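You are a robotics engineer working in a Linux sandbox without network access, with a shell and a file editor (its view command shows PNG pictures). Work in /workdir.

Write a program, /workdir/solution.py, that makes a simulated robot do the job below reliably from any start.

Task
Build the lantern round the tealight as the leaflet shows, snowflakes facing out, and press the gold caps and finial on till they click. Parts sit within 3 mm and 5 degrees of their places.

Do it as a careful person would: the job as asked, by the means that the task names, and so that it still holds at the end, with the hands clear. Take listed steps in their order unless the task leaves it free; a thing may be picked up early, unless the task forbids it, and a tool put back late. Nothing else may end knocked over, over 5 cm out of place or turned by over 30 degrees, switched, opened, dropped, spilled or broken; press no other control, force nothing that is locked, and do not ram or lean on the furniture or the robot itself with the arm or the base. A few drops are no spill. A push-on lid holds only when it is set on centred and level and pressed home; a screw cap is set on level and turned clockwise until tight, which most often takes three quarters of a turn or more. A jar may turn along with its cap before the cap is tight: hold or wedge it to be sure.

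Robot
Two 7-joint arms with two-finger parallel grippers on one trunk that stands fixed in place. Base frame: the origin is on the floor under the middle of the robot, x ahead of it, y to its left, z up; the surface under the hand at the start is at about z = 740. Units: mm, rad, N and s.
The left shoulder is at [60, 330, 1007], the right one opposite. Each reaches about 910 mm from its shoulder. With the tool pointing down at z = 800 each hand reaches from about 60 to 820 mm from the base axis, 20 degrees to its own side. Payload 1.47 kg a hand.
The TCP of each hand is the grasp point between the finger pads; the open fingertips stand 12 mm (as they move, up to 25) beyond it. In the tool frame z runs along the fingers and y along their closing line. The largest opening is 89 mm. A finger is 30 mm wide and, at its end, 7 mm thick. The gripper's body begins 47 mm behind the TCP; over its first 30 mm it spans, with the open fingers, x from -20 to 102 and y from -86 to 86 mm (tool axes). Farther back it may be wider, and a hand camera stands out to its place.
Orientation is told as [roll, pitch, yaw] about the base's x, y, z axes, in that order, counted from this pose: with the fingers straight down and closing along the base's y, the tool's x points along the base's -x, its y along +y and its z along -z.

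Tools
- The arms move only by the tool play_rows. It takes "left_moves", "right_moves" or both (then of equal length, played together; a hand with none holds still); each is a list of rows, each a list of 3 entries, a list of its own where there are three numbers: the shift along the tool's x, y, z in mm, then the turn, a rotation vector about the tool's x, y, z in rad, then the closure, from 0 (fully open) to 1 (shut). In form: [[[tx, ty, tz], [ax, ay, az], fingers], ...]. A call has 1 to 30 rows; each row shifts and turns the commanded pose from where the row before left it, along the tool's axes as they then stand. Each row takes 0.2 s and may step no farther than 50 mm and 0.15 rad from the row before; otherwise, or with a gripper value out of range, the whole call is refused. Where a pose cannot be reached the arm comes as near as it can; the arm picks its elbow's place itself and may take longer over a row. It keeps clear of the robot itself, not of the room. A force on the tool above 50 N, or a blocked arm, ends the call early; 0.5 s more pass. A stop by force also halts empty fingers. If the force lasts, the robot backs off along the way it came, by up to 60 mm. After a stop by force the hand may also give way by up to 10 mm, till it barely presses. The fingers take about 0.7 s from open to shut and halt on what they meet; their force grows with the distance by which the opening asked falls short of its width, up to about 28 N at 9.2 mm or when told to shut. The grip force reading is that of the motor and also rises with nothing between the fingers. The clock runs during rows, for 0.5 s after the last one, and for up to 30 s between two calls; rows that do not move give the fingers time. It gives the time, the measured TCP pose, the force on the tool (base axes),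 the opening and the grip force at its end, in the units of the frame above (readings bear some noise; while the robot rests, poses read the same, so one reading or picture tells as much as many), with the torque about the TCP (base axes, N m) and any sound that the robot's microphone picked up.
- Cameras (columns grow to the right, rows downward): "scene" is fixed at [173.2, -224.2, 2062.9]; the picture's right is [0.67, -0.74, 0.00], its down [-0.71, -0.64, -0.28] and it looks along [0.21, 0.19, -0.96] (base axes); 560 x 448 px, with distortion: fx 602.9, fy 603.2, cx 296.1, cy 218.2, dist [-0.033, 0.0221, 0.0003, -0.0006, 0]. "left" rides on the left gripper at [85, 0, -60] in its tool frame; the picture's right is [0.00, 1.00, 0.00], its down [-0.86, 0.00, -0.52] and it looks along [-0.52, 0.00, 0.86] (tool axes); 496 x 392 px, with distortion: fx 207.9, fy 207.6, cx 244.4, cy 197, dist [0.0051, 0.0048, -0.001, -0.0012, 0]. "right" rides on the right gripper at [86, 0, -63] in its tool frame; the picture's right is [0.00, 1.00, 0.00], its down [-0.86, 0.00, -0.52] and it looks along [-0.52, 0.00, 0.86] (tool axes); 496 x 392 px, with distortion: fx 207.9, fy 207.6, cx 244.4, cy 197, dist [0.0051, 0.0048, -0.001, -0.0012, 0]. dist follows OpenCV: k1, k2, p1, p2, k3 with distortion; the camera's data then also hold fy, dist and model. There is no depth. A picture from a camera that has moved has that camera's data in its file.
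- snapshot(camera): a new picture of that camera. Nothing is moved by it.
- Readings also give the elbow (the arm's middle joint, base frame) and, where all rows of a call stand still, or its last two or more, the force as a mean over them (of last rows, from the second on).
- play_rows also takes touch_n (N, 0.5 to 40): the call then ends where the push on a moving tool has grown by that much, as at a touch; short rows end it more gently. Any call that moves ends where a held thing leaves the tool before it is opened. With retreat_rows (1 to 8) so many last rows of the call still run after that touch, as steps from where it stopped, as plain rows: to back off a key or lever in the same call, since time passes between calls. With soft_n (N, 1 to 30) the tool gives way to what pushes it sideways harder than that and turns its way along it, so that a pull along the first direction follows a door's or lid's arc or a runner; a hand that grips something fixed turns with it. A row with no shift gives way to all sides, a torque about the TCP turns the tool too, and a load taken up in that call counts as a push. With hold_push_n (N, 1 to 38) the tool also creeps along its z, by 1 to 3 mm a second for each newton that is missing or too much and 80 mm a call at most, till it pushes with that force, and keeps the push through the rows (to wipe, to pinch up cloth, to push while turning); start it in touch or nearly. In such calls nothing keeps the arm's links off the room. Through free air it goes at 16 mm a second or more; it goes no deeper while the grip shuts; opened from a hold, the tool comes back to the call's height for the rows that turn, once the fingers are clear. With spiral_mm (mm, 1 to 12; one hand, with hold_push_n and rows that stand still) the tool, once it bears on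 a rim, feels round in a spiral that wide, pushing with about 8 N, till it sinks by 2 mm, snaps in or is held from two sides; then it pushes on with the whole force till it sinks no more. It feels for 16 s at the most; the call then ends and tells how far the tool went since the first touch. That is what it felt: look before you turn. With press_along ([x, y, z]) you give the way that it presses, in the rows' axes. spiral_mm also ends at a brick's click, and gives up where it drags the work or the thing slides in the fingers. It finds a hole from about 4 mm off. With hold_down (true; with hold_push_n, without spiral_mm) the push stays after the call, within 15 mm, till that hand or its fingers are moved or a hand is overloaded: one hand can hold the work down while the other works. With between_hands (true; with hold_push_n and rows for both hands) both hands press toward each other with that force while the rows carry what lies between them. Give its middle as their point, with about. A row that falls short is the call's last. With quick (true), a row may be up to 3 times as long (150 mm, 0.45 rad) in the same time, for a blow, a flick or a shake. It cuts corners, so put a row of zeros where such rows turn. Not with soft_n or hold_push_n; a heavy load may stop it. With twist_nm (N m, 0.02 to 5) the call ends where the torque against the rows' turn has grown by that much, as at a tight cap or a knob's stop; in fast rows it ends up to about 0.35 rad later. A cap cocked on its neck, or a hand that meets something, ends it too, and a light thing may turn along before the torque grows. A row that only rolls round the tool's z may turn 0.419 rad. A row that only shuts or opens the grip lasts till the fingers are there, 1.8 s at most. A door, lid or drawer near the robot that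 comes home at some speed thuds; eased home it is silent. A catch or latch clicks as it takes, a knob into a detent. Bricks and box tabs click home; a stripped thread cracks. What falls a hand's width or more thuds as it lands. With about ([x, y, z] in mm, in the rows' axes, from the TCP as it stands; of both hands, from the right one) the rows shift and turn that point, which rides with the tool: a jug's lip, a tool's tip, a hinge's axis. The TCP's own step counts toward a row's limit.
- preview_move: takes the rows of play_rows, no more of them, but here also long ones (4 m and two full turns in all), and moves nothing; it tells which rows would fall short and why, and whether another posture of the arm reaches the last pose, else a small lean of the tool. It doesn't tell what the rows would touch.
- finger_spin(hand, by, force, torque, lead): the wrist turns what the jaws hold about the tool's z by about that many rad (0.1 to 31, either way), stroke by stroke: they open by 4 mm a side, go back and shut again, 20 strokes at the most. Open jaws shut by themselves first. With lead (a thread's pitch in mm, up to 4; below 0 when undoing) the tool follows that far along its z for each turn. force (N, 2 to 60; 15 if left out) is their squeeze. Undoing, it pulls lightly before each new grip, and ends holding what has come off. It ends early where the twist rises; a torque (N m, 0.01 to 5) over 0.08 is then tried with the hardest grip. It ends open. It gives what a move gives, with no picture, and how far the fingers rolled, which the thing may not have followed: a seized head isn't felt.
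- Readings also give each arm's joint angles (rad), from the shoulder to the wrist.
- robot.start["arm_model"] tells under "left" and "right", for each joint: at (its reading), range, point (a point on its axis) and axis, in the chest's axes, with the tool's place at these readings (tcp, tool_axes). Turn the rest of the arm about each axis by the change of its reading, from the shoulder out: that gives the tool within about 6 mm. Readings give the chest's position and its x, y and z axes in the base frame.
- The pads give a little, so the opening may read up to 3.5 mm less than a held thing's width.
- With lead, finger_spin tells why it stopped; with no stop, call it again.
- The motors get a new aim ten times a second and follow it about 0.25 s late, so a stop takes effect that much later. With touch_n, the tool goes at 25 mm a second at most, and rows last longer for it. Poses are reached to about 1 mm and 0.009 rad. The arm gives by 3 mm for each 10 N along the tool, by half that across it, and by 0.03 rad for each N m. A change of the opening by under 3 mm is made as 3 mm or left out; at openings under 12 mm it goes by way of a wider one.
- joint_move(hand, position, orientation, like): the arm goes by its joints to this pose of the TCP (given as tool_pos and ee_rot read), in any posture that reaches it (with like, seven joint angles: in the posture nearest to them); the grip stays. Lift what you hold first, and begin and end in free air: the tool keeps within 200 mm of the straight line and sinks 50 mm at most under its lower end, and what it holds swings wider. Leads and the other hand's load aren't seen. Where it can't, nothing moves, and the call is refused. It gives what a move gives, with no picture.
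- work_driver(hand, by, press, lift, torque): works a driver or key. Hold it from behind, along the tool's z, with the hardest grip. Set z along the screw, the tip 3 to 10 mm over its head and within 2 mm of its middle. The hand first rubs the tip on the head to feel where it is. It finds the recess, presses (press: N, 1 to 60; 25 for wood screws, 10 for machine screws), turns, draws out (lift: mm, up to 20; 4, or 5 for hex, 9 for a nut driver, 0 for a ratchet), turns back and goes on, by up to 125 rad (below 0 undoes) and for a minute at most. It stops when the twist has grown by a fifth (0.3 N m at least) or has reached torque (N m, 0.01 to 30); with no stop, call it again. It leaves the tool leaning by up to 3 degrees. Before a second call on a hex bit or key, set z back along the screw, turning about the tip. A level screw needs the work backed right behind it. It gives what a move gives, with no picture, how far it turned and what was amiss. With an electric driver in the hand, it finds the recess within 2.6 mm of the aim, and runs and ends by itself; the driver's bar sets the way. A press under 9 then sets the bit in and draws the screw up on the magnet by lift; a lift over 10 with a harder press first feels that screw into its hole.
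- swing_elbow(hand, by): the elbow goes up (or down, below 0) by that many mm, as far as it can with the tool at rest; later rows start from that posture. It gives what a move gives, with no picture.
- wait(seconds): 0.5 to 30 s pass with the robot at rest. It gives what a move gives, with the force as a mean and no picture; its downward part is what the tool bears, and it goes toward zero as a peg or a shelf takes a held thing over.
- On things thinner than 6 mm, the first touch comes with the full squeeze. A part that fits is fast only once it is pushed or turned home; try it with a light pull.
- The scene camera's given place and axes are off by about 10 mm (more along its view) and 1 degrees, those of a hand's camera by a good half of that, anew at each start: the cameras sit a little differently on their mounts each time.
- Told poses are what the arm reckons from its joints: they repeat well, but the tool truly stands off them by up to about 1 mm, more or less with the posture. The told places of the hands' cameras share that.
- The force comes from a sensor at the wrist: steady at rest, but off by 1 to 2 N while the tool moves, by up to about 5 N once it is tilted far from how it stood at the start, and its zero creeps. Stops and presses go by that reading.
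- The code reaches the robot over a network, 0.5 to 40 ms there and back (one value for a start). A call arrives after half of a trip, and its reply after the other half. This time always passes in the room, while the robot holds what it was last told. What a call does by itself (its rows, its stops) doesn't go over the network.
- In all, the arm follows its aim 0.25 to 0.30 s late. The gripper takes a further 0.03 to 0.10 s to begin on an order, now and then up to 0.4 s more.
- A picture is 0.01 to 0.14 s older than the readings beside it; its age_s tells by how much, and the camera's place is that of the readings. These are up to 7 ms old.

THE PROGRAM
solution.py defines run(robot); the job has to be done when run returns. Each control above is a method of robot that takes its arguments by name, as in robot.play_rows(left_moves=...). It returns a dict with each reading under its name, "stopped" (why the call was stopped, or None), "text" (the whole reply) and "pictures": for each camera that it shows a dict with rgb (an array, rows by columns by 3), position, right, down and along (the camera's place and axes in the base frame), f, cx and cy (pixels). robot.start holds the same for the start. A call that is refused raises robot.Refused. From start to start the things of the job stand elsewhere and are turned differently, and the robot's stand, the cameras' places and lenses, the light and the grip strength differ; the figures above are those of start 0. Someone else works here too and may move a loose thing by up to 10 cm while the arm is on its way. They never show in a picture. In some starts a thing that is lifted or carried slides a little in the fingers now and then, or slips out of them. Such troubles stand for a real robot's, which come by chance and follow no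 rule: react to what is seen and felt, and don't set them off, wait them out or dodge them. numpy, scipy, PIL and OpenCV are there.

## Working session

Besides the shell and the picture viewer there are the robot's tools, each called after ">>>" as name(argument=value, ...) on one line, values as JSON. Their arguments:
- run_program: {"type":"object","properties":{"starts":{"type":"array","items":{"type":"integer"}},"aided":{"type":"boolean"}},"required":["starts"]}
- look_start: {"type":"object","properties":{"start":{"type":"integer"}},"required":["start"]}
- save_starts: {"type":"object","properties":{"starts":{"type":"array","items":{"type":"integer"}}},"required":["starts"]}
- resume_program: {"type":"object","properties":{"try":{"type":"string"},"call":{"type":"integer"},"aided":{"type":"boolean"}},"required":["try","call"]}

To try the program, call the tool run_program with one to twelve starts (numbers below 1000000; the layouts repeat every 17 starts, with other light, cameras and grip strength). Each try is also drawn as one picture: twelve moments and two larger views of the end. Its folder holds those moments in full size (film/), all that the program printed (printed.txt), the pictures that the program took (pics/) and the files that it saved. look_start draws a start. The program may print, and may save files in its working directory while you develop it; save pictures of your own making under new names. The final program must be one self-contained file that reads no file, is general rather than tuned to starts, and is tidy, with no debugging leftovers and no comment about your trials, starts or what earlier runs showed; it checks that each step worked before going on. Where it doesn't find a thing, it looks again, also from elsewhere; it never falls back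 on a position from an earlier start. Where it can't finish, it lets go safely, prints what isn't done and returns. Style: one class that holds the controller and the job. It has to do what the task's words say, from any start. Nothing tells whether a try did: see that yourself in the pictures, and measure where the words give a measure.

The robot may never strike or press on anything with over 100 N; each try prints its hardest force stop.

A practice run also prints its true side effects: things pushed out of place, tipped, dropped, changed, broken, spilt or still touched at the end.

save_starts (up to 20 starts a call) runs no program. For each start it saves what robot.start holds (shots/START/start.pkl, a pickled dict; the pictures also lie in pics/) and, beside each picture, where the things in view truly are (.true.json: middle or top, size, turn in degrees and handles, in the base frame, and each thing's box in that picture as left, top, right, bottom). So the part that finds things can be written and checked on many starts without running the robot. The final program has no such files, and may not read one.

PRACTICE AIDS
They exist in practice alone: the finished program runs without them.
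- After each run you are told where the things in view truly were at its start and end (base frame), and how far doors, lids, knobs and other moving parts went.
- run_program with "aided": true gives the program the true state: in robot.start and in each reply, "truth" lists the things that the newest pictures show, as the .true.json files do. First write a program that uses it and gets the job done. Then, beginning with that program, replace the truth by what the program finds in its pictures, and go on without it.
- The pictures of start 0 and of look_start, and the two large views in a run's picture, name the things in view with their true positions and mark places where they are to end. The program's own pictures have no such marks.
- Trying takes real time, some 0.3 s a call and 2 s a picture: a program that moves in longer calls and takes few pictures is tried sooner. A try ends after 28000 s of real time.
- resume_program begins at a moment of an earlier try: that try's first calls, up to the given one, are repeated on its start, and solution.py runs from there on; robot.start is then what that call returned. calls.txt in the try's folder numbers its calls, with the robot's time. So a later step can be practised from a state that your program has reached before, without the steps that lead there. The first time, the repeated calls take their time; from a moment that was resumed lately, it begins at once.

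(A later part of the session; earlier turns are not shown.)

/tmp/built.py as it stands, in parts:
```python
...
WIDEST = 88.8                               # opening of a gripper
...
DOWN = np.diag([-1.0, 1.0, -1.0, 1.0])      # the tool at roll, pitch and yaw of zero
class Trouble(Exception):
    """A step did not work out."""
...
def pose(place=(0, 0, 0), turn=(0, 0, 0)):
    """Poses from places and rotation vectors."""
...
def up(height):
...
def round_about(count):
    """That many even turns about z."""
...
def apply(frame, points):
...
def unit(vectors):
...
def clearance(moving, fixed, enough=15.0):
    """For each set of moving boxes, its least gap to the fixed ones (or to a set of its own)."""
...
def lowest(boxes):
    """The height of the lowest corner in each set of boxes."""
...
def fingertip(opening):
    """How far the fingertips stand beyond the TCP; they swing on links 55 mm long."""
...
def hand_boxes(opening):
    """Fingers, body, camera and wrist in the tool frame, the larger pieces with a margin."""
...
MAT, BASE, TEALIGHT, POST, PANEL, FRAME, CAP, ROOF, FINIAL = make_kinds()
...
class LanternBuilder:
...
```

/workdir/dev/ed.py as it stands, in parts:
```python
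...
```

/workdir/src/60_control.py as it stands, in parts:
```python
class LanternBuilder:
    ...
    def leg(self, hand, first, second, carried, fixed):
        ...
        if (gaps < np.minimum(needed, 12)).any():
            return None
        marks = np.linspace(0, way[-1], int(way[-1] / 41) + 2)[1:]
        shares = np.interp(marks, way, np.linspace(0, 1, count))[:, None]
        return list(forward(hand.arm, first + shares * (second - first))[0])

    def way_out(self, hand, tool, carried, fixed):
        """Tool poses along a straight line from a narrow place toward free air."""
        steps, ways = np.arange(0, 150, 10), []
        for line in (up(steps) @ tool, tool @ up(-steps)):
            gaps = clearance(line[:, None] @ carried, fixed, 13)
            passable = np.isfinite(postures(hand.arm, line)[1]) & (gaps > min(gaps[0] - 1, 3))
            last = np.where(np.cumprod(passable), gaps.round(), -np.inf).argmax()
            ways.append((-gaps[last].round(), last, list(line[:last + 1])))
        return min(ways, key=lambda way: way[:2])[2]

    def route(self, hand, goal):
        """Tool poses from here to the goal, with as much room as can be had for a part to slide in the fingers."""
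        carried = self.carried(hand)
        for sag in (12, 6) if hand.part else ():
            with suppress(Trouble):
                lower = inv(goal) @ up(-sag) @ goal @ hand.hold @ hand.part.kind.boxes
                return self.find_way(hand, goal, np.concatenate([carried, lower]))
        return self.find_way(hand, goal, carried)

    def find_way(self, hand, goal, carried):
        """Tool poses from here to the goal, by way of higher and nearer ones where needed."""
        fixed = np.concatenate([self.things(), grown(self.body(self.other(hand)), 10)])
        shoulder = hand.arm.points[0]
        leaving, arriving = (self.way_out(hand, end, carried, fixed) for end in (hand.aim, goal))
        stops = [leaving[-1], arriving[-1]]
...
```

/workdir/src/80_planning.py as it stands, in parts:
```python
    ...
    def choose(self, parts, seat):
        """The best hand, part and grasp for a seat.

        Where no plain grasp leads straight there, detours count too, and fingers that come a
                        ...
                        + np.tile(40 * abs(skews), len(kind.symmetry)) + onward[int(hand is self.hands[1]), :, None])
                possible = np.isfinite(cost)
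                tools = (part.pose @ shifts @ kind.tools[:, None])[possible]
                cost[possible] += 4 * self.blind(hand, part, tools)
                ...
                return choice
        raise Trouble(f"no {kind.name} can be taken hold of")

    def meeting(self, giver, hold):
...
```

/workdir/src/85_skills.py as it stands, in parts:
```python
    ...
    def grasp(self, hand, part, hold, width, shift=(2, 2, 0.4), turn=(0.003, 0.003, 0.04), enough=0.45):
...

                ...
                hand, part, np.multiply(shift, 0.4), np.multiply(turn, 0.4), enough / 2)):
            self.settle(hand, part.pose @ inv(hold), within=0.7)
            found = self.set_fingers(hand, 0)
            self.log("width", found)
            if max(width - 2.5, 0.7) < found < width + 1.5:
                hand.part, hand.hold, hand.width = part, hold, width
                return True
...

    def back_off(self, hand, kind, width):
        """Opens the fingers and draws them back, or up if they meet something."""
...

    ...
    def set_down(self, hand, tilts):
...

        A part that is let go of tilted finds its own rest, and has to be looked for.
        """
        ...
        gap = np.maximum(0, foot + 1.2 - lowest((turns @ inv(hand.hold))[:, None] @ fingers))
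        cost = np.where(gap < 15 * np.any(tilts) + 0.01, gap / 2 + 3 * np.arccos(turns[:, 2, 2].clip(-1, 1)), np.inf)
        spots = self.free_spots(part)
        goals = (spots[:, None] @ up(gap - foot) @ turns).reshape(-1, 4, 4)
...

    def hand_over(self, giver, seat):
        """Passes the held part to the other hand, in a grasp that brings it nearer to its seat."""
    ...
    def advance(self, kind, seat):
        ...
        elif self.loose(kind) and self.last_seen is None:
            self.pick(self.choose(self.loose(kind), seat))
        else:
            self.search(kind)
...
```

View /workdir/pics/a.png

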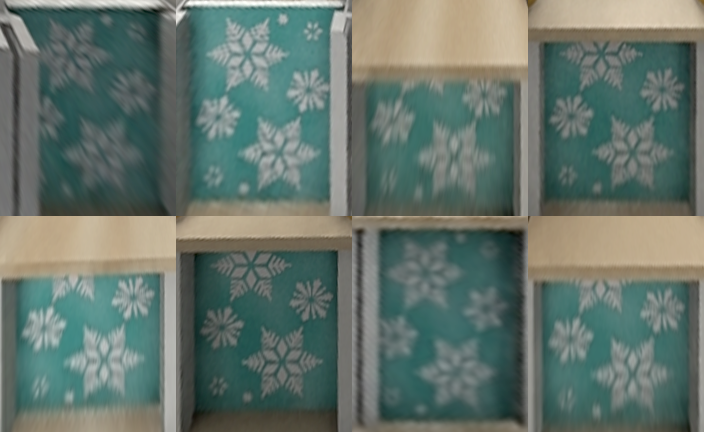

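```bash
cd /workdir/dev; cat > e3.py <<'E'
from ed import sub
sub('85','''            self.settle(hand, part.pose @ inv(hold), within=0.7)
            found = self.set_fingers(hand, 0)
''','''            self.settle(hand, part.pose @ inv(hold), within=0.7)
            if depth < 2:
                hold = up(-self.feel_ground(hand, width)) @ hold
            found = self.set_fingers(hand, 0)
''')
sub('85','''    def back_off(self, hand, kind, width):''','''    def feel_ground(self, hand, width):
        """Goes so deep that the fingertips will brush the ground as they shut; returns how far it went."""
        start = hand.aim
        self.move(hand, [start @ up(8)], 1, touch_n=3)
        self.move(hand, [self.tool(hand) @ up(fingertip(WIDEST) - fingertip(width) + 0.8)])
        self.log("felt", (inv(start) @ hand.aim)[2, 3])
        return (inv(start) @ hand.aim)[2, 3]

    def back_off(self, hand, kind, width):''')
sub('85','''        cost = np.where(gap < 15 * np.any(tilts) + 0.01, gap / 2 + 3 * np.arccos(turns[:, 2, 2].clip(-1, 1)), np.inf)
''','''        cost = gap / 2 + 3 * np.arccos(turns[:, 2, 2].clip(-1, 1)) + 3 * turns[:, 0, 2]
        cost += np.where(gap < 15 * np.any(tilts) + 0.01, self.chance.random(len(gap)), np.inf)
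''')
sub('85','''        A part that is let go of tilted finds its own rest, and has to be looked for.''',
'''        A tilted part is laid with its top toward the robot; it finds its own rest, and has to be looked for.''')
sub('80','''                possible = np.isfinite(cost)
''','''                cost[np.outer(kind.widths, np.tile(abs(skews), len(kind.symmetry))) > 3.5] = np.inf
                possible = np.isfinite(cost)
''')
sub('80','''        """The best hand, part and grasp for a seat.
''','''        """The best hand, part and grasp for a seat, or None.
''')
sub('80','''        raise Trouble(f"no {kind.name} can be taken hold of")
''','''        return None

    def pushes(self, part):
        """Ways to push a part to where it has more room: a cost, the shut fingers' start, and their shift."""
        kind, steps = part.kind, np.arange(0, 131, 10)
        middle, points = apply(part.pose, kind.middle), apply(part.pose, kind.shape.points)
        leans = pose(turn=[(0, 0, 0)] + [turn[:3, 0] * lean for turn in round_about(4) for lean in (0.3, 0.6)])
        turns = (leans[:, None] @ round_about(4) @ DOWN @ up(-fingertip(0))).reshape(-1, 4, 4)
        shut = hand_boxes(0)
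        turns = up(-lowest(turns[:, None] @ shut[[1, 2, 6, 7]])) @ turns
        for heading in round_about(16):
            way, side = heading[:3, 0], heading[:3, 1]
            slid = (pose(np.outer(steps, way) + (0, 0, 1)) @ part.pose)[:, None] @ kind.boxes
            gaps = clearance(slid, self.things([part]))
            gain = clearance(slid, self.things([part], furniture=False), 45) - steps * (0.1 + 0.05 * way[0])
            gain -= 60 * (self.ground(middle + np.outer(steps + kind.radius / 2, way)) < self.ground(middle))
            length = steps[np.where(np.cumprod(gaps > min(gaps[0], 0) - 3), gain, -np.inf).argmax()]
            behind = min(points[abs((points - middle) @ side) < 12], key=lambda point: point @ way)
            spot = middle + way * ((behind - middle) @ way - 22)
            spot[2] = max(behind[2] - 7, self.ground(spot) + 1.5)
            tools = pose(spot) @ heading @ turns
            coming = np.concatenate([tools[:, None] @ up(-back) @ shut for back in (0, 20, 40)], 1)
            tools = tools[clearance(coming, part.pose @ kind.boxes) > 2]
            for hand in self.hands if length and len(tools) else ():
                line = pose(np.outer(np.linspace(0, length + 15, 8), way))[:, None] @ tools
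                cost = self.rate(hand, part, line.reshape(-1, 4, 4), 0, 15).reshape(8, -1).max(0)
                cost += 3 * (1 + tools[:, 2, 2]) + abs(tools[:, :3, 0] @ way) - gain[steps == length] / 6
                yield cost.min() + self.chance.random(), hand, tools[cost.argmin()], way * (length + 15)
''')
sub('85','''    def hand_over(self, giver, seat):''','''    def nudge(self, part):
        """Pushes a part that cannot be taken hold of with shut fingertips; it then has to be looked for."""
        cost, hand, tool, shift = min(self.pushes(part), key=lambda push: push[0], default=[np.inf] * 4)
        if np.isfinite(cost):
            self.log("nudge", hand.name, cost, apply(part.pose, part.kind.middle), shift, tool[:3, 2])
            self.set_fingers(hand, 0)
            self.make_room(hand, [tool, pose(shift) @ tool])
            self.travel(hand, tool @ up(-25))
            if self.move(hand, [tool], 4, touch_n=4) and part.kind is PANEL:
                self.lower(hand, 3, 1, 2)
            self.move(hand, [pose(shift) @ hand.aim], 5, touch_n=9)
            self.move(hand, [pose(-5 * unit(shift)) @ hand.aim @ up(-back) for back in (1, 25)], 8)
            part.pose = pose(shift) @ part.pose
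        self.lose(part)
        raise Trouble(f"a {part.kind.name} cannot be taken hold of where it is seen")

    def hand_over(self, giver, seat):''')
sub('85','''            self.pick(self.choose(self.loose(kind), seat))
''','''            fallen = [part for part in self.loose(kind) if kind in (POST, PANEL) and part.pose[2, 2] < 0.99]
            choice = self.choose(fallen or self.loose(kind), seat)
            if choice:
                self.pick(choice)
            else:
                self.nudge((fallen or self.loose(kind))[-1])
''')
E
python e3.py
cat > d8.py <<'E'
from ck import *
import time
run='024_start26'
fs=sorted(int(f.split('/')[-1][:-4]) for f in glob.glob(rundir(run)+'/vw/*.pkl'))
b,_=vw(run,fs[-1]); b.pairs={}; b.chance=np.random.default_rng(0); V=[vw(run,f,b)[1] for f in fs[-4:]]
b.look_over=lambda *a:V
t=time.time(); b.search_views(PANEL,V); print(time.time()-t)
for p in b.loose(PANEL): print(p.pose)
seat=[s for s in SEATS['panel'] if not b.filled(PANEL,s)][0]
p=b.loose(PANEL)[-1]
t=time.time(); print(b.choose([p],seat)); print(time.time()-t)
t=time.time()
for c,h,tool,sh in sorted(b.pushes(p),key=lambda x:x[0])[:5]: print(c,h.name,tool[:3,3],tool[:3,2],sh)
print(time.time()-t)
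E
python d8.py | cut -c1-170
```

```text
identify [ 630.5 -121.5  814.4] pan1/-34:0.23
identify [ 629.6 -121.3  818.6] pan0/-103:0.19
identify [ 629.7 -120.1  823.8] pan1/108:0.24
at seat panel 0.23225806451612904 [ 0.4 -0.3  0.3] [0.19, 0.24]
identify [ 673.4 -169.3  814.4] pan0/-58:0.27
identify [ 672.7 -169.4  822.3] pan0/-105:0.29
identify [ 672.4 -170.2  825.5] pan1/107:0.30
at seat panel 0.2702702702702703 [-0.1  0.2  0.4] [0.29, 0.3]
identify [734.6 -44.6 785.7] pan90/-57:0.76 pan90/-57:0.76 pan90/-57:0.76 pan90/-57:0.75 pan90/-57:0.75 pan90/-57:0.75
identify [745.3 -59.6 778.5] pan19/-147:0.51 pan84/124:0.48 pan64/127:0.46 pan52/130:0.44 pan19/-159:0.42 pan161/45:0.38
identify [721.5 -33.6 800.6] pan35/-85:0.42 pan141/-31:0.40 pan115/-46:0.39 pan33/-86:0.39 pan39/-81:0.38 pan140/-31:0.36
identify [732.9 -43.  787.4] pan80/126:0.52 pan75/128:0.49 pan129/-43:0.47 pan135/-40:0.42 pan151/-49:0.38 pan158/113:0.37
identify [ 476.3 -307.9  766.8] pan77/83:0.73
identify [430.2 -21.7 741.3] pan88/-88:0.44
identify [464.9 -25.4 769.3] pan179/-167:0.25
identify [734.6 -44.7 785.8] pan90/-57:0.75 pan90/-57:0.75 pan19/-155:0.53
identify [734.6 -44.7 785.8] pan90/-57:0.76 pan90/-57:0.76 pan90/-57:0.75 pan90/-57:0.75 pan90/-57:0.75 pan90/-57:0.75 pan90/-57:0.75 pan90/-57:0.75
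identify [734.6 -44.7 786. ] pan90/-57:0.76 pan90/-57:0.75 pan90/-57:0.75 pan90/-57:0.75 pan90/-57:0.75 pan90/-57:0.75 pan90/-57:0.75 pan90/-57:0.75
identify [734.6 -44.7 785.9] pan90/-57:0.76 pan90/-57:0.75 pan90/-57:0.75 pan90/-57:0.75 pan90/-57:0.75 pan90/-57:0.75 pan90/-57:0.75 pan90/-57:0.75
identify [734.6 -44.7 785.8] pan90/-57:0.75 pan90/-57:0.75 pan19/-154:0.54
green 1.629629671573639
8.836904764175415
[[  0.   -1.   -0.  779.7]
 [  1.    0.    0.   40.9]
 [ -0.   -0.    1.  747.6]
 [  0.    0.    0.    1. ]]
[[  0.3  -0.8  -0.5 762.1]
 [  0.2  -0.5   0.8 -86.5]
 [ -0.9  -0.3   0.  785.6]
 [  0.    0.    0.    1. ]]
choice panel right 4.569359994114146 [762.1 -86.5 785.6] z [ 0.6 -0.7 -0.4] 
namespace(cost=np.float64(4.569359994114146), hand=namespace(name='right', arm=namespace(at=array([-1. , -0.6,  0.8,  2.3,  0.5,  1.3,  2.7]), points=array([[  60. , -330
       [  60. , -330. , 1006.9],
       [ -29. , -184. , 1244.9],
       [  19.1, -188.2, 1265.4],
       [ 353.6, -294.5, 1254.4],
       [ 353.6, -294.5, 1254.4],
       [ 423.6, -324.5, 1157.6]]), axes=array([[ 0. ,  0. ,  1. ],
       [ 0.9,  0.5,  0. ],
       [-0.3,  0.5,  0.8],
       [ 0.3,  0.9, -0.4],
       [ 0.9, -0.4, -0.2],
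       [ 0.4,  0.9, -0. ],
       [ 0. , -0. , -1. ]]), twists=array([[[    0. ,    -1. ,     0. ,  -330. ],
        [    1. ,     0. ,     0. ,   -60. ],
        [    0. ,     0. ,     0. ,     0. ],
        [    0. ,     0. ,     0. ,     0. ]],

       [[    0. ,     0. ,     0.5,  -524.4],
        [    0. ,     0. ,    -0.9,   859.6],
        [   -0.5,     0.9,     0. ,   313. ],
        [    0. ,     0. ,     0. ,     0. ]],

       [[    0. ,    -0.8,     0.5,  -769.5],
        [    0.8,    -0. ,     0.3,  -354.7],
        [   -0.5,    -0.3,     0. ,   -70.4],
        [    0. ,     0. ,     0. ,     0. ]],

       [[   -0. ,     0.4,     0.9, -1011.3],
        [   -0.4,     0. ,    -0.3,   337.1],
        [   -0.9,     0.3,     0. ,    65.4],
        [    0. ,     0. ,     0. ,     0. ]],

       [[    0. ,     0.2,    -0.4,   549.3],
        [   -0.2,     0. ,    -0.9,  1203. ],
        [    0.4,     0.9,    -0. ,   127.5],
        [    0. ,     0. ,     0. ,     0. ]],

       [[   -0. ,     0. ,     0.9, -1152.5],
        [   -0. ,     0. ,    -0.4,   495. ],
        [   -0.9,     0.4,     0. ,   441.1],
        [    0. ,     0. ,     0. ,     0. ]],

       [[    0. ,     1. ,    -0. ,   326.5],
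        [   -1. ,     0. ,    -0. ,   425.5],
        [    0. ,     0. ,    -0. ,    -0.2],
        [    0. ,     0. ,     0. ,     0. ]]]), tool=array([[  -1. ,   -0. ,    0. ,  423.9],
       [  -0. ,    1. ,   -0. , -324.8],
       [  -0. ,   -0. ,   -1. , 1007.8],
       [   0. ,    0. ,    0. ,    1. ]]), low=array([-3.1, -2. , -3.1, -0.1, -3.1, -1.7, -3.1]), high=array([3.1, 2.1, 3.1, 3.2, 3.1, 3.1, 3.1])), part=None, hold=array(
       [-0. , -1. , -0. , -0.2],
       [-0.2,  0. , -1. , 98. ],
       [ 0. ,  0. ,  0. ,  1. ]]), width=np.int64(2), rest=array([[   1.,   -0.,    0.,  290.],
       [  -0.,   -1.,    0., -440.],
       [   0.,    0.,   -1., 1090.],
       [   0.,    0.,    0.,    1.]]), parked=array([[[  10. ,   -0. ,    0. ,  290. ],
        [  -0. ,  -88. ,   -0. , -440. ],
        [   0. ,    0. ,  -13. , 1159. ],
        [   0. ,    0. ,    0. ,    1. ]],

       [[  15. ,   -0. ,    0. ,  290. ],
        [  -0. ,   -3.5,   -0. , -392.1],
        [   0. ,    0. ,  -18.5, 1098.5],
        [   0. ,    0. ,    0. ,    1. ]],

       [[  13. ,   -0. ,    0. ,  290. ],
        [  -0. ,   -3.5,   -0. , -392.1],
        [   0. ,    0. ,  -19.5, 1097.5],
        [   0. ,    0. ,    0. ,    1. ]],

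       [[  11. ,   -0. ,    0. ,  290. ],
        [  -0. ,   -6.5,   -0. , -389.1],
        [   0. ,    0. ,  -15. , 1103. ],
        [   0. ,    0. ,    0. ,    1. ]],

       [[  15. ,   -0. ,    0. ,  290. ],
        [  -0. ,   -9.5,   -0. , -386.1],
        [   0. ,    0. ,  -13. , 1127. ],
        [   0. ,    0. ,    0. ,    1. ]],

       [[   8. ,   -0. ,    0. ,  290. ],
        [  -0. ,  -15.2,   -0. , -380.5],
        [   0. ,    0. ,  -11. , 1139. ],
        [   0. ,    0. ,    0. ,    1. ]],

       [[  15. ,   -0. ,    0. ,  290. ],
        [  -0. ,   -3.5,   -0. , -487.9],
        [   0. ,    0. ,  -18.5, 1098.5],
        [   0. ,    0. ,    0. ,    1. ]],

       [[  13. ,   -0. ,    0. ,  290. ],
        [  -0. ,   -3.5,   -0. , -487.9],
        [   0. ,    0. ,  -19.5, 1097.5],
        [   0. ,    0. ,    0. ,    1. ]],

       [[  11. ,   -0. ,    0. ,  290. ],
        [  -0. ,   -6.5,   -0. , -490.9],
        [   0. ,    0. ,  -15. , 1103. ],
        [   0. ,    0. ,    0. ,    1. ]],

       [[  15. ,   -0. ,    0. ,  290. ],
        [  -0. ,   -9.5,   -0. , -493.9],
        [   0. ,    0. ,  -13. , 1127. ],
        [   0. ,    0. ,    0. ,    1. ]],

       [[   8. ,   -0. ,    0. ,  290. ],
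        [  -0. ,  -15.2,   -0. , -499.6],
        [   0. ,    0. ,  -11. , 1139. ],
        [   0. ,    0. ,    0. ,    1. ]],

       [[  33. ,   -0. ,    0. ,  293. ],
        [  -0. ,  -58. ,   -0. , -440. ],
        [   0. ,    0. ,  -19.5, 1153.5],
        [   0. ,    0. ,    0. ,    1. ]],

       [[  37. ,   -0. ,    0. ,  291. ],
        [  -0. ,  -58. ,   -0. , -440. ],
        [   0. ,    0. ,  -23. , 1190. ],
        [   0. ,    0. ,    0. ,    1. ]],

       [[  43.5,   -0. ,    0. ,  289.5],
        [  -0. ,  -60. ,   -0. , -440. ],
        [   0. ,    0. ,  -27.5, 1232.5],
        [   0. ,    0. ,    0. ,    1. ]],

       [[  19.5,   -0. ,    0. ,  245.5],
        [  -0. ,  -24. ,   -0. , -440. ],
        [   0. ,    0. ,  -27. , 1191. ],
        [   0. ,    0. ,    0. ,    1. ]],

       [[  29.5,   -0. ,    0. ,  380.5],
        [  -0. ,  -29. ,   -0. , -440. ],
        [   0. ,    0. ,  -31. , 1169. ],
        [   0. ,    0. ,    0. ,    1. ]],

       [[  44.5,   -0. ,    0. ,  357.5],
        [  -0. ,  -23. ,   -0. , -440. ],
        [   0. ,    0. ,  -32. , 1200. ],
        [   0. ,    0. ,    0. ,    1. ]],

       [[  53. ,   -0. ,    0. ,  290. ],
        [  -0. ,  -53. ,   -0. , -440. ],
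        [   0. ,    0. ,  -73. , 1320. ],
        [   0. ,    0. ,    0. ,    1. ]],

       [[ -48.9,  -28.4,  -73.4,  -13.4],
        [  23.9,  -58.5,   35.1, -294.8],
        [ -35.5,   -0.3,  124.6, 1131.5],
        [   0. ,    0. ,    0. ,    1. ]],

       [[ -17.3,  -21.7,  173.9,   87.1],
        [  -6.1,  -52.3,  -83.3, -343. ],
        [  55. ,  -12.6,   45.5, 1301.6],
        [   0. ,    0. ,    0. ,    1. ]]]), aim=array([[ -0.4,  -0.9,   0.3, 629.5],
       [ -0.9,   0.4,  -0.1, -18.1],
       [  0. ,  -0.3,  -0.9, 993. ],
       [  0. ,   0. ,   0. ,   1. ]]), closure=0.8198198198198198, camera=namespace(pose=array([[  0. ,   1. ,   0. ,   0.1],
       [ -0.9,   0. ,  -0.5,  46. ],
       [ -0.5,   0. ,   0.9, 100.4],
       [  0. ,   0. ,   0. ,   1. ]]), prior=array([[  0. ,   1. ,   0. ,   0.1],
       [ -0.9,   0. ,  -0.5,  46. ],
       [ -0.5,   0. ,   0.9, 100.4],
       [  0. ,   0. ,   0. ,   1. ]]), sigma=array([0., 0., 0., 0., 0., 0.]), spread=array([0., 0., 0., 0., 0., 0.])), white=array([0.5, 0.4, 0.4], dtype=float32)), part=
        [  0.,   1.,   0.,   0.],
        [  0.,   0.,   1.,   0.],
        [  0.,   0.,   0.,   1.]],

       [[ -1.,   0.,   0.,   0.],
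        [  0.,   1.,   0.,   0.],
        [ -0.,   0.,  -1., 100.],
        [  0.,   0.,   0.,   1.]]]), entry=100, play=1.5, seen=0.6, rests=array([[[ 1. ,  0. ,  0. ,  0. ],
        [ 0. ,  1. ,  0. ,  0. ],
        [ 0. ,  0. ,  1. ,  0. ],
        [ 0. ,  0. ,  0. ,  1. ]],

       [[ 1. , -0.2,  0. ,  0. ],
        [ 0.2,  1. ,  0. ,  0. ],
        [ 0. ,  0. ,  1. ,  0. ],
        [ 0. ,  0. ,  0. ,  1. ]],

       [[ 0.9, -0.3,  0. ,  0. ],
        [ 0.3,  0.9,  0. ,  0. ],
        [ 0. ,  0. ,  1. ,  0. ],
        [ 0. ,  0. ,  0. ,  1. ]],

       [[ 0.9, -0.5,  0. ,  0. ],
        [ 0.5,  0.9,  0. ,  0. ],
        [ 0. ,  0. ,  1. ,  0. ],
        [ 0. ,  0. ,  0. ,  1. ]],

       [[ 0.8, -0.6,  0. ,  0. ],
        [ 0.6,  0.8,  0. ,  0. ],
        [ 0. ,  0. ,  1. ,  0. ],
        [ 0. ,  0. ,  0. ,  1. ]],

       [[ 0.6, -0.8,  0. ,  0. ],
        [ 0.8,  0.6,  0. ,  0. ],
        [ 0. ,  0. ,  1. ,  0. ],
        [ 0. ,  0. ,  0. ,  1. ]],

       [[ 0.5, -0.9,  0. ,  0. ],
        [ 0.9,  0.5,  0. ,  0. ],
        [ 0. ,  0. ,  1. ,  0. ],
        [ 0. ,  0. ,  0. ,  1. ]],

       [[ 0.3, -0.9,  0. ,  0. ],
        [ 0.9,  0.3,  0. ,  0. ],
        [ 0. ,  0. ,  1. ,  0. ],
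        [ 0. ,  0. ,  0. ,  1. ]],

       [[ 0.2, -1. ,  0. ,  0. ],
        [ 1. ,  0.2,  0. ,  0. ],
        [ 0. ,  0. ,  1. ,  0. ],
        [ 0. ,  0. ,  0. ,  1. ]],

       [[ 0. , -1. ,  0. ,  0. ],
        [ 1. ,  0. ,  0. ,  0. ],
        [ 0. ,  0. ,  1. ,  0. ],
        [ 0. ,  0. ,  0. ,  1. ]],

       [[-0.2, -1. ,  0. ,  0. ],
        [ 1. , -0.2,  0. ,  0. ],
        [ 0. ,  0. ,  1. ,  0. ],
        [ 0. ,  0. ,  0. ,  1. ]],

       [[-0.3, -0.9,  0. ,  0. ],
        [ 0.9, -0.3,  0. ,  0. ],
        [ 0. ,  0. ,  1. ,  0. ],
        [ 0. ,  0. ,  0. ,  1. ]],

       [[-0.5, -0.9,  0. ,  0. ],
        [ 0.9, -0.5,  0. ,  0. ],
        [ 0. ,  0. ,  1. ,  0. ],
        [ 0. ,  0. ,  0. ,  1. ]],

       [[-0.6, -0.8,  0. ,  0. ],
        [ 0.8, -0.6,  0. ,  0. ],
        [ 0. ,  0. ,  1. ,  0. ],
        [ 0. ,  0. ,  0. ,  1. ]],

       [[-0.8, -0.6,  0. ,  0. ],
        [ 0.6, -0.8,  0. ,  0. ],
        [ 0. ,  0. ,  1. ,  0. ],
        [ 0. ,  0. ,  0. ,  1. ]],

       [[-0.9, -0.5,  0. ,  0. ],
        [ 0.5, -0.9,  0. ,  0. ],
        [ 0. ,  0. ,  1. ,  0. ],
        [ 0. ,  0. ,  0. ,  1. ]],

       [[-0.9, -0.3,  0. ,  0. ],
        [ 0.3, -0.9,  0. ,  0. ],
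        [ 0. ,  0. ,  1. ,  0. ],
        [ 0. ,  0. ,  0. ,  1. ]],

       [[-1. , -0.2,  0. ,  0. ],
        [ 0.2, -1. ,  0. ,  0. ],
        [ 0. ,  0. ,  1. ,  0. ],
        [ 0. ,  0. ,  0. ,  1. ]]]), probes=[([5, 6], array([-32.,   0.,  24.]), 0.1111111111111111), ([5, 6], array([-32.,   0.,  48.]), 0.1111111111111111), ([5, 6], ar
       [ 37.5,   1. ,   0. ],
       [ 32.5,   1. ,   0. ],
       [ 27.5,   1. ,   0. ],
       [ 22.5,   1. ,   0. ],
       [ 17.5,   1. ,   0. ],
       [ 12.5,   1. ,   0. ],
       [  7.5,   1. ,   0. ],
       [  2.5,   1. ,   0. ],
       [ -2.5,   1. ,   0. ],
       [ -7.5,   1. ,   0. ],
       [-12.5,   1. ,   0. ],
       [-17.5,   1. ,   0. ],
       [-22.5,   1. ,   0. ],
       [-27.5,   1. ,   0. ],
       [-32.5,   1. ,   0. ],
       [-37.5,   1. ,   0. ],
       [ 37.5,  -1. ,   0. ],
       [ 32.5,  -1. ,   0. ],
       [ 27.5,  -1. ,   0. ],
       [ 22.5,  -1. ,   0. ],
       [ 17.5,  -1. ,   0. ],
       [ 12.5,  -1. ,   0. ],
       [  7.5,  -1. ,   0. ],
       [  2.5,  -1. ,   0. ],
       [ -2.5,  -1. ,   0. ],
       [ -7.5,  -1. ,   0. ],
       [-12.5,  -1. ,   0. ],
       [-17.5,  -1. ,   0. ],
       [-22.5,  -1. ,   0. ],
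       [-27.5,  -1. ,   0. ],
       [-32.5,  -1. ,   0. ],
       [-37.5,  -1. ,   0. ],
       [ 40. ,   0. ,   0. ],
       [ 40. ,  -1. ,  97.5],
       [ 40. ,  -1. ,  92.5],
       [ 40. ,  -1. ,  87.5],
       [ 40. ,  -1. ,  82.5],
       [ 40. ,  -1. ,  77.5],
       [ 40. ,  -1. ,  72.5],
       [ 40. ,  -1. ,  67.5],
       [ 40. ,  -1. ,  62.5],
       [ 40. ,  -1. ,  57.5],
       [ 40. ,  -1. ,  52.5],
       [ 40. ,  -1. ,  47.5],
       [ 40. ,  -1. ,  42.5],
       [ 40. ,  -1. ,  37.5],
       [ 40. ,  -1. ,  32.5],
       [ 40. ,  -1. ,  27.5],
       [ 40. ,  -1. ,  22.5],
       [ 40. ,  -1. ,  17.5],
       [ 40. ,  -1. ,  12.5],
       [ 40. ,  -1. ,   7.5],
       [ 40. ,  -1. ,   2.5],
       [-40. ,  -1. ,  97.5],
       [-40. ,  -1. ,  92.5],
       [-40. ,  -1. ,  87.5],
       [-40. ,  -1. ,  82.5],
       [-40. ,  -1. ,  77.5],
       [-40. ,  -1. ,  72.5],
       [-40. ,  -1. ,  67.5],
       [-40. ,  -1. ,  62.5],
       [-40. ,  -1. ,  57.5],
       [-40. ,  -1. ,  52.5],
       [-40. ,  -1. ,  47.5],
       [-40. ,  -1. ,  42.5],
       [-40. ,  -1. ,  37.5],
       [-40. ,  -1. ,  32.5],
       [-40. ,  -1. ,  27.5],
       [-40. ,  -1. ,  22.5],
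       [-40. ,  -1. ,  17.5],
       [-40. ,  -1. ,  12.5],
       [-40. ,  -1. ,   7.5],
       [-40. ,  -1. ,   2.5],
       [ 37.5,  -1. , 100. ],
       [ 32.5,  -1. , 100. ],
       [ 27.5,  -1. , 100. ],
       [ 22.5,  -1. , 100. ],
       [ 17.5,  -1. , 100. ],
       [ 12.5,  -1. , 100. ],
       [  7.5,  -1. , 100. ],
       [  2.5,  -1. , 100. ],
       [ -2.5,  -1. , 100. ],
       [ -7.5,  -1. , 100. ],
       [-12.5,  -1. , 100. ],
       [-17.5,  -1. , 100. ],
       [-22.5,  -1. , 100. ],
       [-27.5,  -1. , 100. ],
       [-32.5,  -1. , 100. ],
       [-37.5,  -1. , 100. ],
       [ 40. ,   1. ,   2.5],
       [ 40. ,   1. ,   7.5],
       [ 40. ,   1. ,  12.5],
       [ 40. ,   1. ,  17.5],
       [ 40. ,   1. ,  22.5],
       [ 40. ,   1. ,  27.5],
       [ 40. ,   1. ,  32.5],
       [ 40. ,   1. ,  37.5],
       [ 40. ,   1. ,  42.5],
       [ 40. ,   1. ,  47.5],
       [ 40. ,   1. ,  52.5],
       [ 40. ,   1. ,  57.5],
       [ 40. ,   1. ,  62.5],
       [ 40. ,   1. ,  67.5],
       [ 40. ,   1. ,  72.5],
       [ 40. ,   1. ,  77.5],
       [ 40. ,   1. ,  82.5],
       [ 40. ,   1. ,  87.5],
       [ 40. ,   1. ,  92.5],
       [ 40. ,   1. ,  97.5],
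       [ 40. ,   0. , 100. ],
       [-40. ,   1. ,  97.5],
       [-40. ,   1. ,  92.5],
       [-40. ,   1. ,  87.5],
       [-40. ,   1. ,  82.5],
       [-40. ,   1. ,  77.5],
       [-40. ,   1. ,  72.5],
       [-40. ,   1. ,  67.5],
       [-40. ,   1. ,  62.5],
       [-40. ,   1. ,  57.5],
       [-40. ,   1. ,  52.5],
       [-40. ,   1. ,  47.5],
       [-40. ,   1. ,  42.5],
< truncated lines 412-1255 >
... 0. ,   1. ]]), width=2, cost=1.3333333333333335), namespace(tool=array([[ -1. ,   0. ,   0.2,  25.4],
       [  0. ,   1. ,   0. ,   0. ],
       [ -0.2,   0. ,  -1. , 100.2],
       [  0. ,   0. ,   0. ,   1. ]]), width=2, cost=1.3333333333333335), namespace(tool=array([[  1. ,   0. ,   0.2,  25.4],
       [  0. ,  -1. ,   0. ,   0. ],
       [  0.2,   0. ,  -1. , 100.2],
       [  0. ,   0. ,   0. ,   1. ]]), width=2, cost=1.3333333333333335), namespace(tool=array([[-0.9,  0. , -0.4, 33.1],
       [ 0. ,  1. ,  0. ,  0. ],
       [ 0.4,  0. , -0.9, 99.4],
       [ 0. ,  0. ,  0. ,  1. ]]), width=2, cost=1.7333333333333334), namespace(tool=array([[ 0.9,  0. , -0.4, 33.1],
       [ 0. , -1. ,  0. ,  0. ],
       [-0.4, -0. , -0.9, 99.4],
       [ 0. ,  0. ,  0. ,  1. ]]), width=2, cost=1.7333333333333334), namespace(tool=array([[-0.9,  0. ,  0.4, 22.9],
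       [ 0. ,  1. ,  0. ,  0. ],
       [-0.4,  0. , -0.9, 99.4],
       [ 0. ,  0. ,  0. ,  1. ]]), width=2, cost=1.7333333333333334), namespace(tool=array([[ 0.9,  0. ,  0.4, 22.9],
       [ 0. , -1. ,  0. ,  0. ],
       [ 0.4,  0. , -0.9, 99.4],
       [ 0. ,  0. ,  0. ,  1. ]]), width=2, cost=1.7333333333333334), namespace(tool=array([[-0.8,  0. , -0.6, 35.3],
       [ 0. ,  1. ,  0. ,  0. ],
       [ 0.6,  0. , -0.8, 98.1],
       [ 0. ,  0. ,  0. ,  1. ]]), width=2, cost=2.1333333333333333), namespace(tool=array([[ 0.8,  0. , -0.6, 35.3],
       [ 0. , -1. ,  0. ,  0. ],
       [-0.6, -0. , -0.8, 98.1],
       [ 0. ,  0. ,  0. ,  1. ]]), width=2, cost=2.1333333333333333), namespace(tool=array([[-0.8,  0. ,  0.6, 20.7],
       [ 0. ,  1. ,  0. ,  0. ],
       [-0.6,  0. , -0.8, 98.1],
       [ 0. ,  0. ,  0. ,  1. ]]), width=2, cost=2.1333333333333333), namespace(tool=array([[ 0.8,  0. ,  0.6, 20.7],
       [ 0. , -1. ,  0. ,  0. ],
       [ 0.6,  0. , -0.8, 98.1],
       [ 0. ,  0. ,  0. ,  1. ]]), width=2, cost=2.1333333333333333), namespace(tool=array([[-0.7,  0. , -0.7, 37.2],
       [ 0. ,  1. ,  0. ,  0. ],
       [ 0.7,  0. , -0.7, 96.3],
       [ 0. ,  0. ,  0. ,  1. ]]), width=2, cost=2.533333333333333), namespace(tool=array([[ 0.7,  0. , -0.7, 37.2],
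       [ 0. , -1. ,  0. ,  0. ],
       [-0.7, -0. , -0.7, 96.3],
       [ 0. ,  0. ,  0. ,  1. ]]), width=2, cost=2.533333333333333), namespace(tool=array([[ 0.7,  0. ,  0.7, 18.8],
       [ 0. , -1. ,  0. ,  0. ],
       [ 0.7,  0. , -0.7, 96.3],
       [ 0. ,  0. ,  0. ,  1. ]]), width=2, cost=2.533333333333333), namespace(tool=array([[-0.5,  0. , -0.9, 38.8],
       [ 0. ,  1. ,  0. ,  0. ],
       [ 0.9,  0. , -0.5, 94.2],
       [ 0. ,  0. ,  0. ,  1. ]]), width=2, cost=2.9333333333333336), namespace(tool=array([[ 0.5,  0. , -0.9, 38.8],
       [ 0. , -1. ,  0. ,  0. ],
       [-0.9, -0. , -0.5, 94.2],
       [ 0. ,  0. ,  0. ,  1. ]]), width=2, cost=2.9333333333333336), namespace(tool=array([[-0.3,  0. , -1. , 40. ],
       [ 0. ,  1. ,  0. ,  0. ],
       [ 1. ,  0. , -0.3, 91.2],
       [ 0. ,  0. ,  0. ,  1. ]]), width=2, cost=3.4333333333333336), namespace(tool=array([[ 0.3,  0. , -1. , 40. ],
       [ 0. , -1. ,  0. ,  0. ],
       [-1. , -0. , -0.3, 91.2],
       [ 0. ,  0. ,  0. ,  1. ]]), width=2, cost=3.4333333333333336), namespace(tool=array([[ -1. ,   0. ,   0. , -28. ],
       [  0. ,   1. ,   0. ,   0. ],
       [  0. ,   0. ,  -1. , 100.4],
       [  0. ,   0. ,   0. ,   1. ]]), width=2, cost=0.9333333333333333), namespace(tool=array([[  1. ,   0. ,   0. , -28. ],
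       [  0. ,  -1. ,   0. ,   0. ],
       [  0. ,   0. ,  -1. , 100.4],
       [  0. ,   0. ,   0. ,   1. ]]), width=2, cost=0.9333333333333333), namespace(tool=array([[ -1. ,   0. ,  -0.2, -25.4],
       [  0. ,   1. ,   0. ,   0. ],
       [  0.2,   0. ,  -1. , 100.2],
       [  0. ,   0. ,   0. ,   1. ]]), width=2, cost=1.3333333333333335), namespace(tool=array([[  1. ,   0. ,  -0.2, -25.4],
       [  0. ,  -1. ,   0. ,   0. ],
       [ -0.2,  -0. ,  -1. , 100.2],
       [  0. ,   0. ,   0. ,   1. ]]), width=2, cost=1.3333333333333335), namespace(tool=array([[ -1. ,   0. ,   0.2, -30.6],
       [  0. ,   1. ,   0. ,   0. ],
       [ -0.2,   0. ,  -1. , 100.2],
       [  0. ,   0. ,   0. ,   1. ]]), width=2, cost=1.3333333333333335), namespace(tool=array([[  1. ,   0. ,   0.2, -30.6],
       [  0. ,  -1. ,   0. ,   0. ],
       [  0.2,   0. ,  -1. , 100.2],
       [  0. ,   0. ,   0. ,   1. ]]), width=2, cost=1.3333333333333335), namespace(tool=array([[ -0.9,   0. ,  -0.4, -22.9],
       [  0. ,   1. ,   0. ,   0. ],
       [  0.4,   0. ,  -0.9,  99.4],
       [  0. ,   0. ,   0. ,   1. ]]), width=2, cost=1.7333333333333334), namespace(tool=array([[  0.9,   0. ,  -0.4, -22.9],
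       [  0. ,  -1. ,   0. ,   0. ],
       [ -0.4,  -0. ,  -0.9,  99.4],
       [  0. ,   0. ,   0. ,   1. ]]), width=2, cost=1.7333333333333334), namespace(tool=array([[ -0.9,   0. ,   0.4, -33.1],
       [  0. ,   1. ,   0. ,   0. ],
       [ -0.4,   0. ,  -0.9,  99.4],
       [  0. ,   0. ,   0. ,   1. ]]), width=2, cost=1.7333333333333334), namespace(tool=array([[  0.9,   0. ,   0.4, -33.1],
       [  0. ,  -1. ,   0. ,   0. ],
       [  0.4,   0. ,  -0.9,  99.4],
       [  0. ,   0. ,   0. ,   1. ]]), width=2, cost=1.7333333333333334), namespace(tool=array([[ -0.8,   0. ,  -0.6, -20.7],
       [  0. ,   1. ,   0. ,   0. ],
       [  0.6,   0. ,  -0.8,  98.1],
       [  0. ,   0. ,   0. ,   1. ]]), width=2, cost=2.1333333333333333), namespace(tool=array([[  0.8,   0. ,  -0.6, -20.7],
       [  0. ,  -1. ,   0. ,   0. ],
       [ -0.6,  -0. ,  -0.8,  98.1],
       [  0. ,   0. ,   0. ,   1. ]]), width=2, cost=2.1333333333333333), namespace(tool=array([[ -0.8,   0. ,   0.6, -35.3],
       [  0. ,   1. ,   0. ,   0. ],
       [ -0.6,   0. ,  -0.8,  98.1],
       [  0. ,   0. ,   0. ,   1. ]]), width=2, cost=2.1333333333333333), namespace(tool=array([[  0.8,   0. ,   0.6, -35.3],
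       [  0. ,  -1. ,   0. ,   0. ],
       [  0.6,   0. ,  -0.8,  98.1],
       [  0. ,   0. ,   0. ,   1. ]]), width=2, cost=2.1333333333333333), namespace(tool=array([[ -0.7,   0. ,  -0.7, -18.8],
       [  0. ,   1. ,   0. ,   0. ],
       [  0.7,   0. ,  -0.7,  96.3],
       [  0. ,   0. ,   0. ,   1. ]]), width=2, cost=2.533333333333333), namespace(tool=array([[ -0.7,   0. ,   0.7, -37.2],
       [  0. ,   1. ,   0. ,   0. ],
       [ -0.7,   0. ,  -0.7,  96.3],
       [  0. ,   0. ,   0. ,   1. ]]), width=2, cost=2.533333333333333), namespace(tool=array([[  0.7,   0. ,   0.7, -37.2],
       [  0. ,  -1. ,   0. ,   0. ],
       [  0.7,   0. ,  -0.7,  96.3],
       [  0. ,   0. ,   0. ,   1. ]]), width=2, cost=2.533333333333333), namespace(tool=array([[ -0.5,   0. ,   0.9, -38.8],
       [  0. ,   1. ,   0. ,   0. ],
       [ -0.9,   0. ,  -0.5,  94.2],
       [  0. ,   0. ,   0. ,   1. ]]), width=2, cost=2.9333333333333336), namespace(tool=array([[  0.5,   0. ,   0.9, -38.8],
       [  0. ,  -1. ,   0. ,   0. ],
       [  0.9,   0. ,  -0.5,  94.2],
       [  0. ,   0. ,   0. ,   1. ]]), width=2, cost=2.9333333333333336), namespace(tool=array([[ -0.3,   0. ,   1. , -40. ],
       [  0. ,   1. ,   0. ,   0. ],
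       [ -1. ,   0. ,  -0.3,  91.2],
       [  0. ,   0. ,   0. ,   1. ]]), width=2, cost=3.4333333333333336), namespace(tool=array([[  0.3,   0. ,   1. , -40. ],
       [  0. ,  -1. ,   0. ,   0. ],
       [  1. ,   0. ,  -0.3,  91.2],
       [  0. ,   0. ,   0. ,   1. ]]), width=2, cost=3.4333333333333336), namespace(tool=array([[-0.5,  0. , -0.9, 38.8],
       [ 0. ,  1. ,  0. ,  0. ],
       [ 0.9,  0. , -0.5, 18.2],
       [ 0. ,  0. ,  0. ,  1. ]]), width=2, cost=2.9333333333333336), namespace(tool=array([[ 0.5,  0. , -0.9, 38.8],
       [ 0. , -1. ,  0. ,  0. ],
       [-0.9, -0. , -0.5, 18.2],
       [ 0. ,  0. ,  0. ,  1. ]]), width=2, cost=2.9333333333333336), namespace(tool=array([[-0. ,  0. , -1. , 40.4],
       [ 0. ,  1. ,  0. ,  0. ],
       [ 1. ,  0. , -0. , 12. ],
       [ 0. ,  0. ,  0. ,  1. ]]), width=2, cost=3.9333333333333336), namespace(tool=array([[ 0. ,  0. , -1. , 40.4],
       [ 0. , -1. ,  0. ,  0. ],
       [-1. , -0. , -0. , 12. ],
       [ 0. ,  0. ,  0. ,  1. ]]), width=2, cost=3.9333333333333336), namespace(tool=array([[ 0.5,  0. , -0.9, 38.8],
       [ 0. ,  1. ,  0. ,  0. ],
       [ 0.9,  0. ,  0.5,  5.8],
       [ 0. ,  0. ,  0. ,  1. ]]), width=2, cost=4.933333333333334), namespace(tool=array([[-0.5, -0. , -0.9, 38.8],
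       [ 0. , -1. ,  0. ,  0. ],
       [-0.9, -0. ,  0.5,  5.8],
       [ 0. ,  0. ,  0. ,  1. ]]), width=2, cost=4.933333333333334), namespace(tool=array([[-0.5,  0. , -0.9, 38.8],
       [ 0. ,  1. ,  0. ,  0. ],
       [ 0.9,  0. , -0.5, 56.2],
       [ 0. ,  0. ,  0. ,  1. ]]), width=2, cost=2.9333333333333336), namespace(tool=array([[ 0.5,  0. , -0.9, 38.8],
       [ 0. , -1. ,  0. ,  0. ],
       [-0.9, -0. , -0.5, 56.2],
       [ 0. ,  0. ,  0. ,  1. ]]), width=2, cost=2.9333333333333336), namespace(tool=array([[-0. ,  0. , -1. , 40.4],
       [ 0. ,  1. ,  0. ,  0. ],
       [ 1. ,  0. , -0. , 50. ],
       [ 0. ,  0. ,  0. ,  1. ]]), width=2, cost=3.9333333333333336), namespace(tool=array([[ 0. ,  0. , -1. , 40.4],
       [ 0. , -1. ,  0. ,  0. ],
       [-1. , -0. , -0. , 50. ],
       [ 0. ,  0. ,  0. ,  1. ]]), width=2, cost=3.9333333333333336), namespace(tool=array([[ 0.5,  0. , -0.9, 38.8],
       [ 0. ,  1. ,  0. ,  0. ],
       [ 0.9,  0. ,  0.5, 43.8],
       [ 0. ,  0. ,  0. ,  1. ]]), width=2, cost=4.933333333333334), namespace(tool=array([[-0.5, -0. , -0.9, 38.8],
       [ 0. , -1. ,  0. ,  0. ],
       [-0.9, -0. ,  0.5, 43.8],
       [ 0. ,  0. ,  0. ,  1. ]]), width=2, cost=4.933333333333334), namespace(tool=array([[-0.5,  0. , -0.9, 38.8],
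       [ 0. ,  1. ,  0. ,  0. ],
       [ 0.9,  0. , -0.5, 94.2],
       [ 0. ,  0. ,  0. ,  1. ]]), width=2, cost=2.9333333333333336), namespace(tool=array([[ 0.5,  0. , -0.9, 38.8],
       [ 0. , -1. ,  0. ,  0. ],
       [-0.9, -0. , -0.5, 94.2],
       [ 0. ,  0. ,  0. ,  1. ]]), width=2, cost=2.9333333333333336), namespace(tool=array([[-0. ,  0. , -1. , 40.4],
       [ 0. ,  1. ,  0. ,  0. ],
       [ 1. ,  0. , -0. , 88. ],
       [ 0. ,  0. ,  0. ,  1. ]]), width=2, cost=3.9333333333333336), namespace(tool=array([[ 0. ,  0. , -1. , 40.4],
       [ 0. , -1. ,  0. ,  0. ],
       [-1. , -0. , -0. , 88. ],
       [ 0. ,  0. ,  0. ,  1. ]]), width=2, cost=3.9333333333333336), namespace(tool=array([[ 0.5,  0. , -0.9, 38.8],
       [ 0. ,  1. ,  0. ,  0. ],
       [ 0.9,  0. ,  0.5, 81.8],
       [ 0. ,  0. ,  0. ,  1. ]]), width=2, cost=4.933333333333334), namespace(tool=array([[-0.5, -0. , -0.9, 38.8],
       [ 0. , -1. ,  0. ,  0. ],
       [-0.9, -0. ,  0.5, 81.8],
       [ 0. ,  0. ,  0. ,  1. ]]), width=2, cost=4.933333333333334), namespace(tool=array([[ -0. ,  -1. ,   0. ,   0. ],
       [ -0. ,   0. ,   1. , -15.7],
       [ -1. ,   0. ,  -0. ,  50. ],
       [  0. ,   0. ,   0. ,   1. ]]), width=80, cost=6.0), namespace(tool=array([[  0. ,   1. ,   0. ,   0. ],
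       [  0. ,  -0. ,   1. , -15.7],
       [  1. ,  -0. ,  -0. ,  50. ],
       [  0. ,   0. ,   0. ,   1. ]]), width=80, cost=6.0), namespace(tool=array([[ -0. ,  -1. ,   0. ,   0. ],
       [ -0. ,   0. ,   1. , -15.7],
       [ -1. ,   0. ,  -0. ,  72. ],
       [  0. ,   0. ,   0. ,   1. ]]), width=80, cost=8.2), namespace(tool=array([[  0. ,   1. ,   0. ,   0. ],
       [  0. ,  -0. ,   1. , -15.7],
       [  1. ,  -0. ,  -0. ,  72. ],
       [  0. ,   0. ,   0. ,   1. ]]), width=80, cost=8.2), namespace(tool=array([[-0. , -1. ,  0. ,  0. ],
       [-0. ,  0. , -1. , 15.7],
       [ 1. , -0. , -0. , 50. ],
       [ 0. ,  0. ,  0. ,  1. ]]), width=80, cost=6.0), namespace(tool=array([[ 0. ,  1. ,  0. ,  0. ],
       [ 0. , -0. , -1. , 15.7],
       [-1. ,  0. , -0. , 50. ],
       [ 0. ,  0. ,  0. ,  1. ]]), width=80, cost=6.0), namespace(tool=array([[-0. , -1. ,  0. ,  0. ],
       [-0. ,  0. , -1. , 15.7],
       [ 1. , -0. , -0. , 72. ],
       [ 0. ,  0. ,  0. ,  1. ]]), width=80, cost=8.2), namespace(tool=array([[ 0. ,  1. ,  0. ,  0. ],
       [ 0. , -0. , -1. , 15.7],
       [-1. ,  0. , -0. , 72. ],
       [ 0. ,  0. ,  0. ,  1. ]]), width=80, cost=8.2)], middle=array([ 0.,  0., 50.]), radius=np.float64(64.03124237432849), tools=array([[[ -1. ,   0. ,   0. ,   0. ],
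        [  0. ,   1. ,   0. ,   0. ],
        [  0. ,   0. ,  -1. , 100.4],
        [  0. ,   0. ,   0. ,   1. ]],

       [[  1. ,   0. ,   0. ,   0. ],
        [  0. ,  -1. ,   0. ,   0. ],
        [  0. ,   0. ,  -1. , 100.4],
        [  0. ,   0. ,   0. ,   1. ]],

       [[ -1. ,   0. ,  -0.2,   2.6],
        [  0. ,   1. ,   0. ,   0. ],
        [  0.2,   0. ,  -1. , 100.2],
        [  0. ,   0. ,   0. ,   1. ]],

       ...,

       [[  0. ,   1. ,   0. ,   0. ],
        [  0. ,  -0. ,  -1. ,  15.7],
        [ -1. ,   0. ,  -0. ,  50. ],
        [  0. ,   0. ,   0. ,   1. ]],

       [[ -0. ,  -1. ,   0. ,   0. ],
        [ -0. ,   0. ,  -1. ,  15.7],
        [  1. ,  -0. ,  -0. ,  72. ],
        [  0. ,   0. ,   0. ,   1. ]],

       [[  0. ,   1. ,   0. ,   0. ],
        [  0. ,  -0. ,  -1. ,  15.7],
        [ -1. ,   0. ,  -0. ,  72. ],
        [  0. ,   0. ,   0. ,   1. ]]], shape=(130, 4, 4)), costs=array([0. , 0. , 0.4, 0.4, 0.4, 0.4, 0.8, 0.8, 0.8, 0.8, 1.2, 1.2, 1.2, 1.2, 1.6, 1.6, 1.6, 1.6, 0.5, 0.
       3. , 3. , 0.5, 0.5, 0.9, 0.9, 0.9, 0.9, 1.3, 1.3, 1.3, 1.3, 1.7, 1.7, 1.7, 1.7, 2.1, 2.1, 2.1, 2.1, 2.5, 2.5, 3. , 3. , 0.9, 0.9, 1.3, 1.3, 1.3, 1.3, 1.7, 1.7, 1.7
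       2.5, 2.5, 2.5, 2.9, 2.9, 3.4, 3.4, 0.9, 0.9, 1.3, 1.3, 1.3, 1.3, 1.7, 1.7, 1.7, 1.7, 2.1, 2.1, 2.1, 2.1, 2.5, 2.5, 2.5, 2.9, 2.9, 3.4, 3.4, 2.9, 2.9, 3.9, 3.9, 4.9
       4.9, 4.9, 2.9, 2.9, 3.9, 3.9, 4.9, 4.9, 6. , 6. , 8.2, 8.2, 6. , 6. , 8.2, 8.2]), widths=array([ 2,  2,  2,  2,  2,  2,  2,  2,  2,  2,  2,  2,  2,  2,  2,  2,  2,
        2,  2,  2,  2,  2,  2,  2,  2,  2,  2,  2,  2,  2,  2,  2,  2,  2,  2,  2,  2,  2,  2,  2,  2,  2,  2,  2,  2,  2,  2,  2,  2,  2,  2,  2,  2,  2,  2,  2,  2,  2,
        2,  2,  2,  2,  2,  2,  2,  2,  2,  2,  2,  2,  2,  2,  2,  2,  2,  2,  2,  2,  2,  2,  2,  2,  2,  2, 80, 80, 80, 80, 80, 80, 80, 80])), pose=array([[  0.3,  -0.
       [  0.2,  -0.5,   0.8, -86.5],
       [ -0.9,  -0.3,   0. , 785.6],
       [  0. ,   0. ,   0. ,   1. ]]), seat=None), shift=array([[ 1.,  0.,  0., -0.],
       [ 0.,  1.,  0.,  0.],
       [ 0.,  0.,  1.,  0.],
       [ 0.,  0.,  0.,  1.]]), hold=array([[-0.9, -0. , -0.4, 35.8],
       [ 0. ,  1. ,  0. ,  0. ],
       [ 0.4, -0. , -0.9, 92.8],
       [ 0. ,  0. ,  0. ,  1. ]]), width=np.int64(2))
0.25509095191955566
-2.054868670499789 right [667.8 -17.  841.5] [ 0.3 -0.1 -1. ] [ 50.8 -21.    0. ]
-1.1336426963586625 left [667.8 -17.  841.5] [ 0.3 -0.1 -1. ] [ 50.8 -21.    0. ]
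0.0942580902761585 left [688.2 -31.  843.5] [-0.  -0.6 -0.8] [45.  0.  0.]
0.28184104573230484 right [677.5  12.4 839.2] [ 0.2 -0.2 -1. ] [ 38.9 -38.9   0. ]
0.34758254785536613 left [693.7 -46.8 843.5] [ 0.2 -0.5 -0.8] [32.3 13.4  0. ]
0.7585587501525879
```

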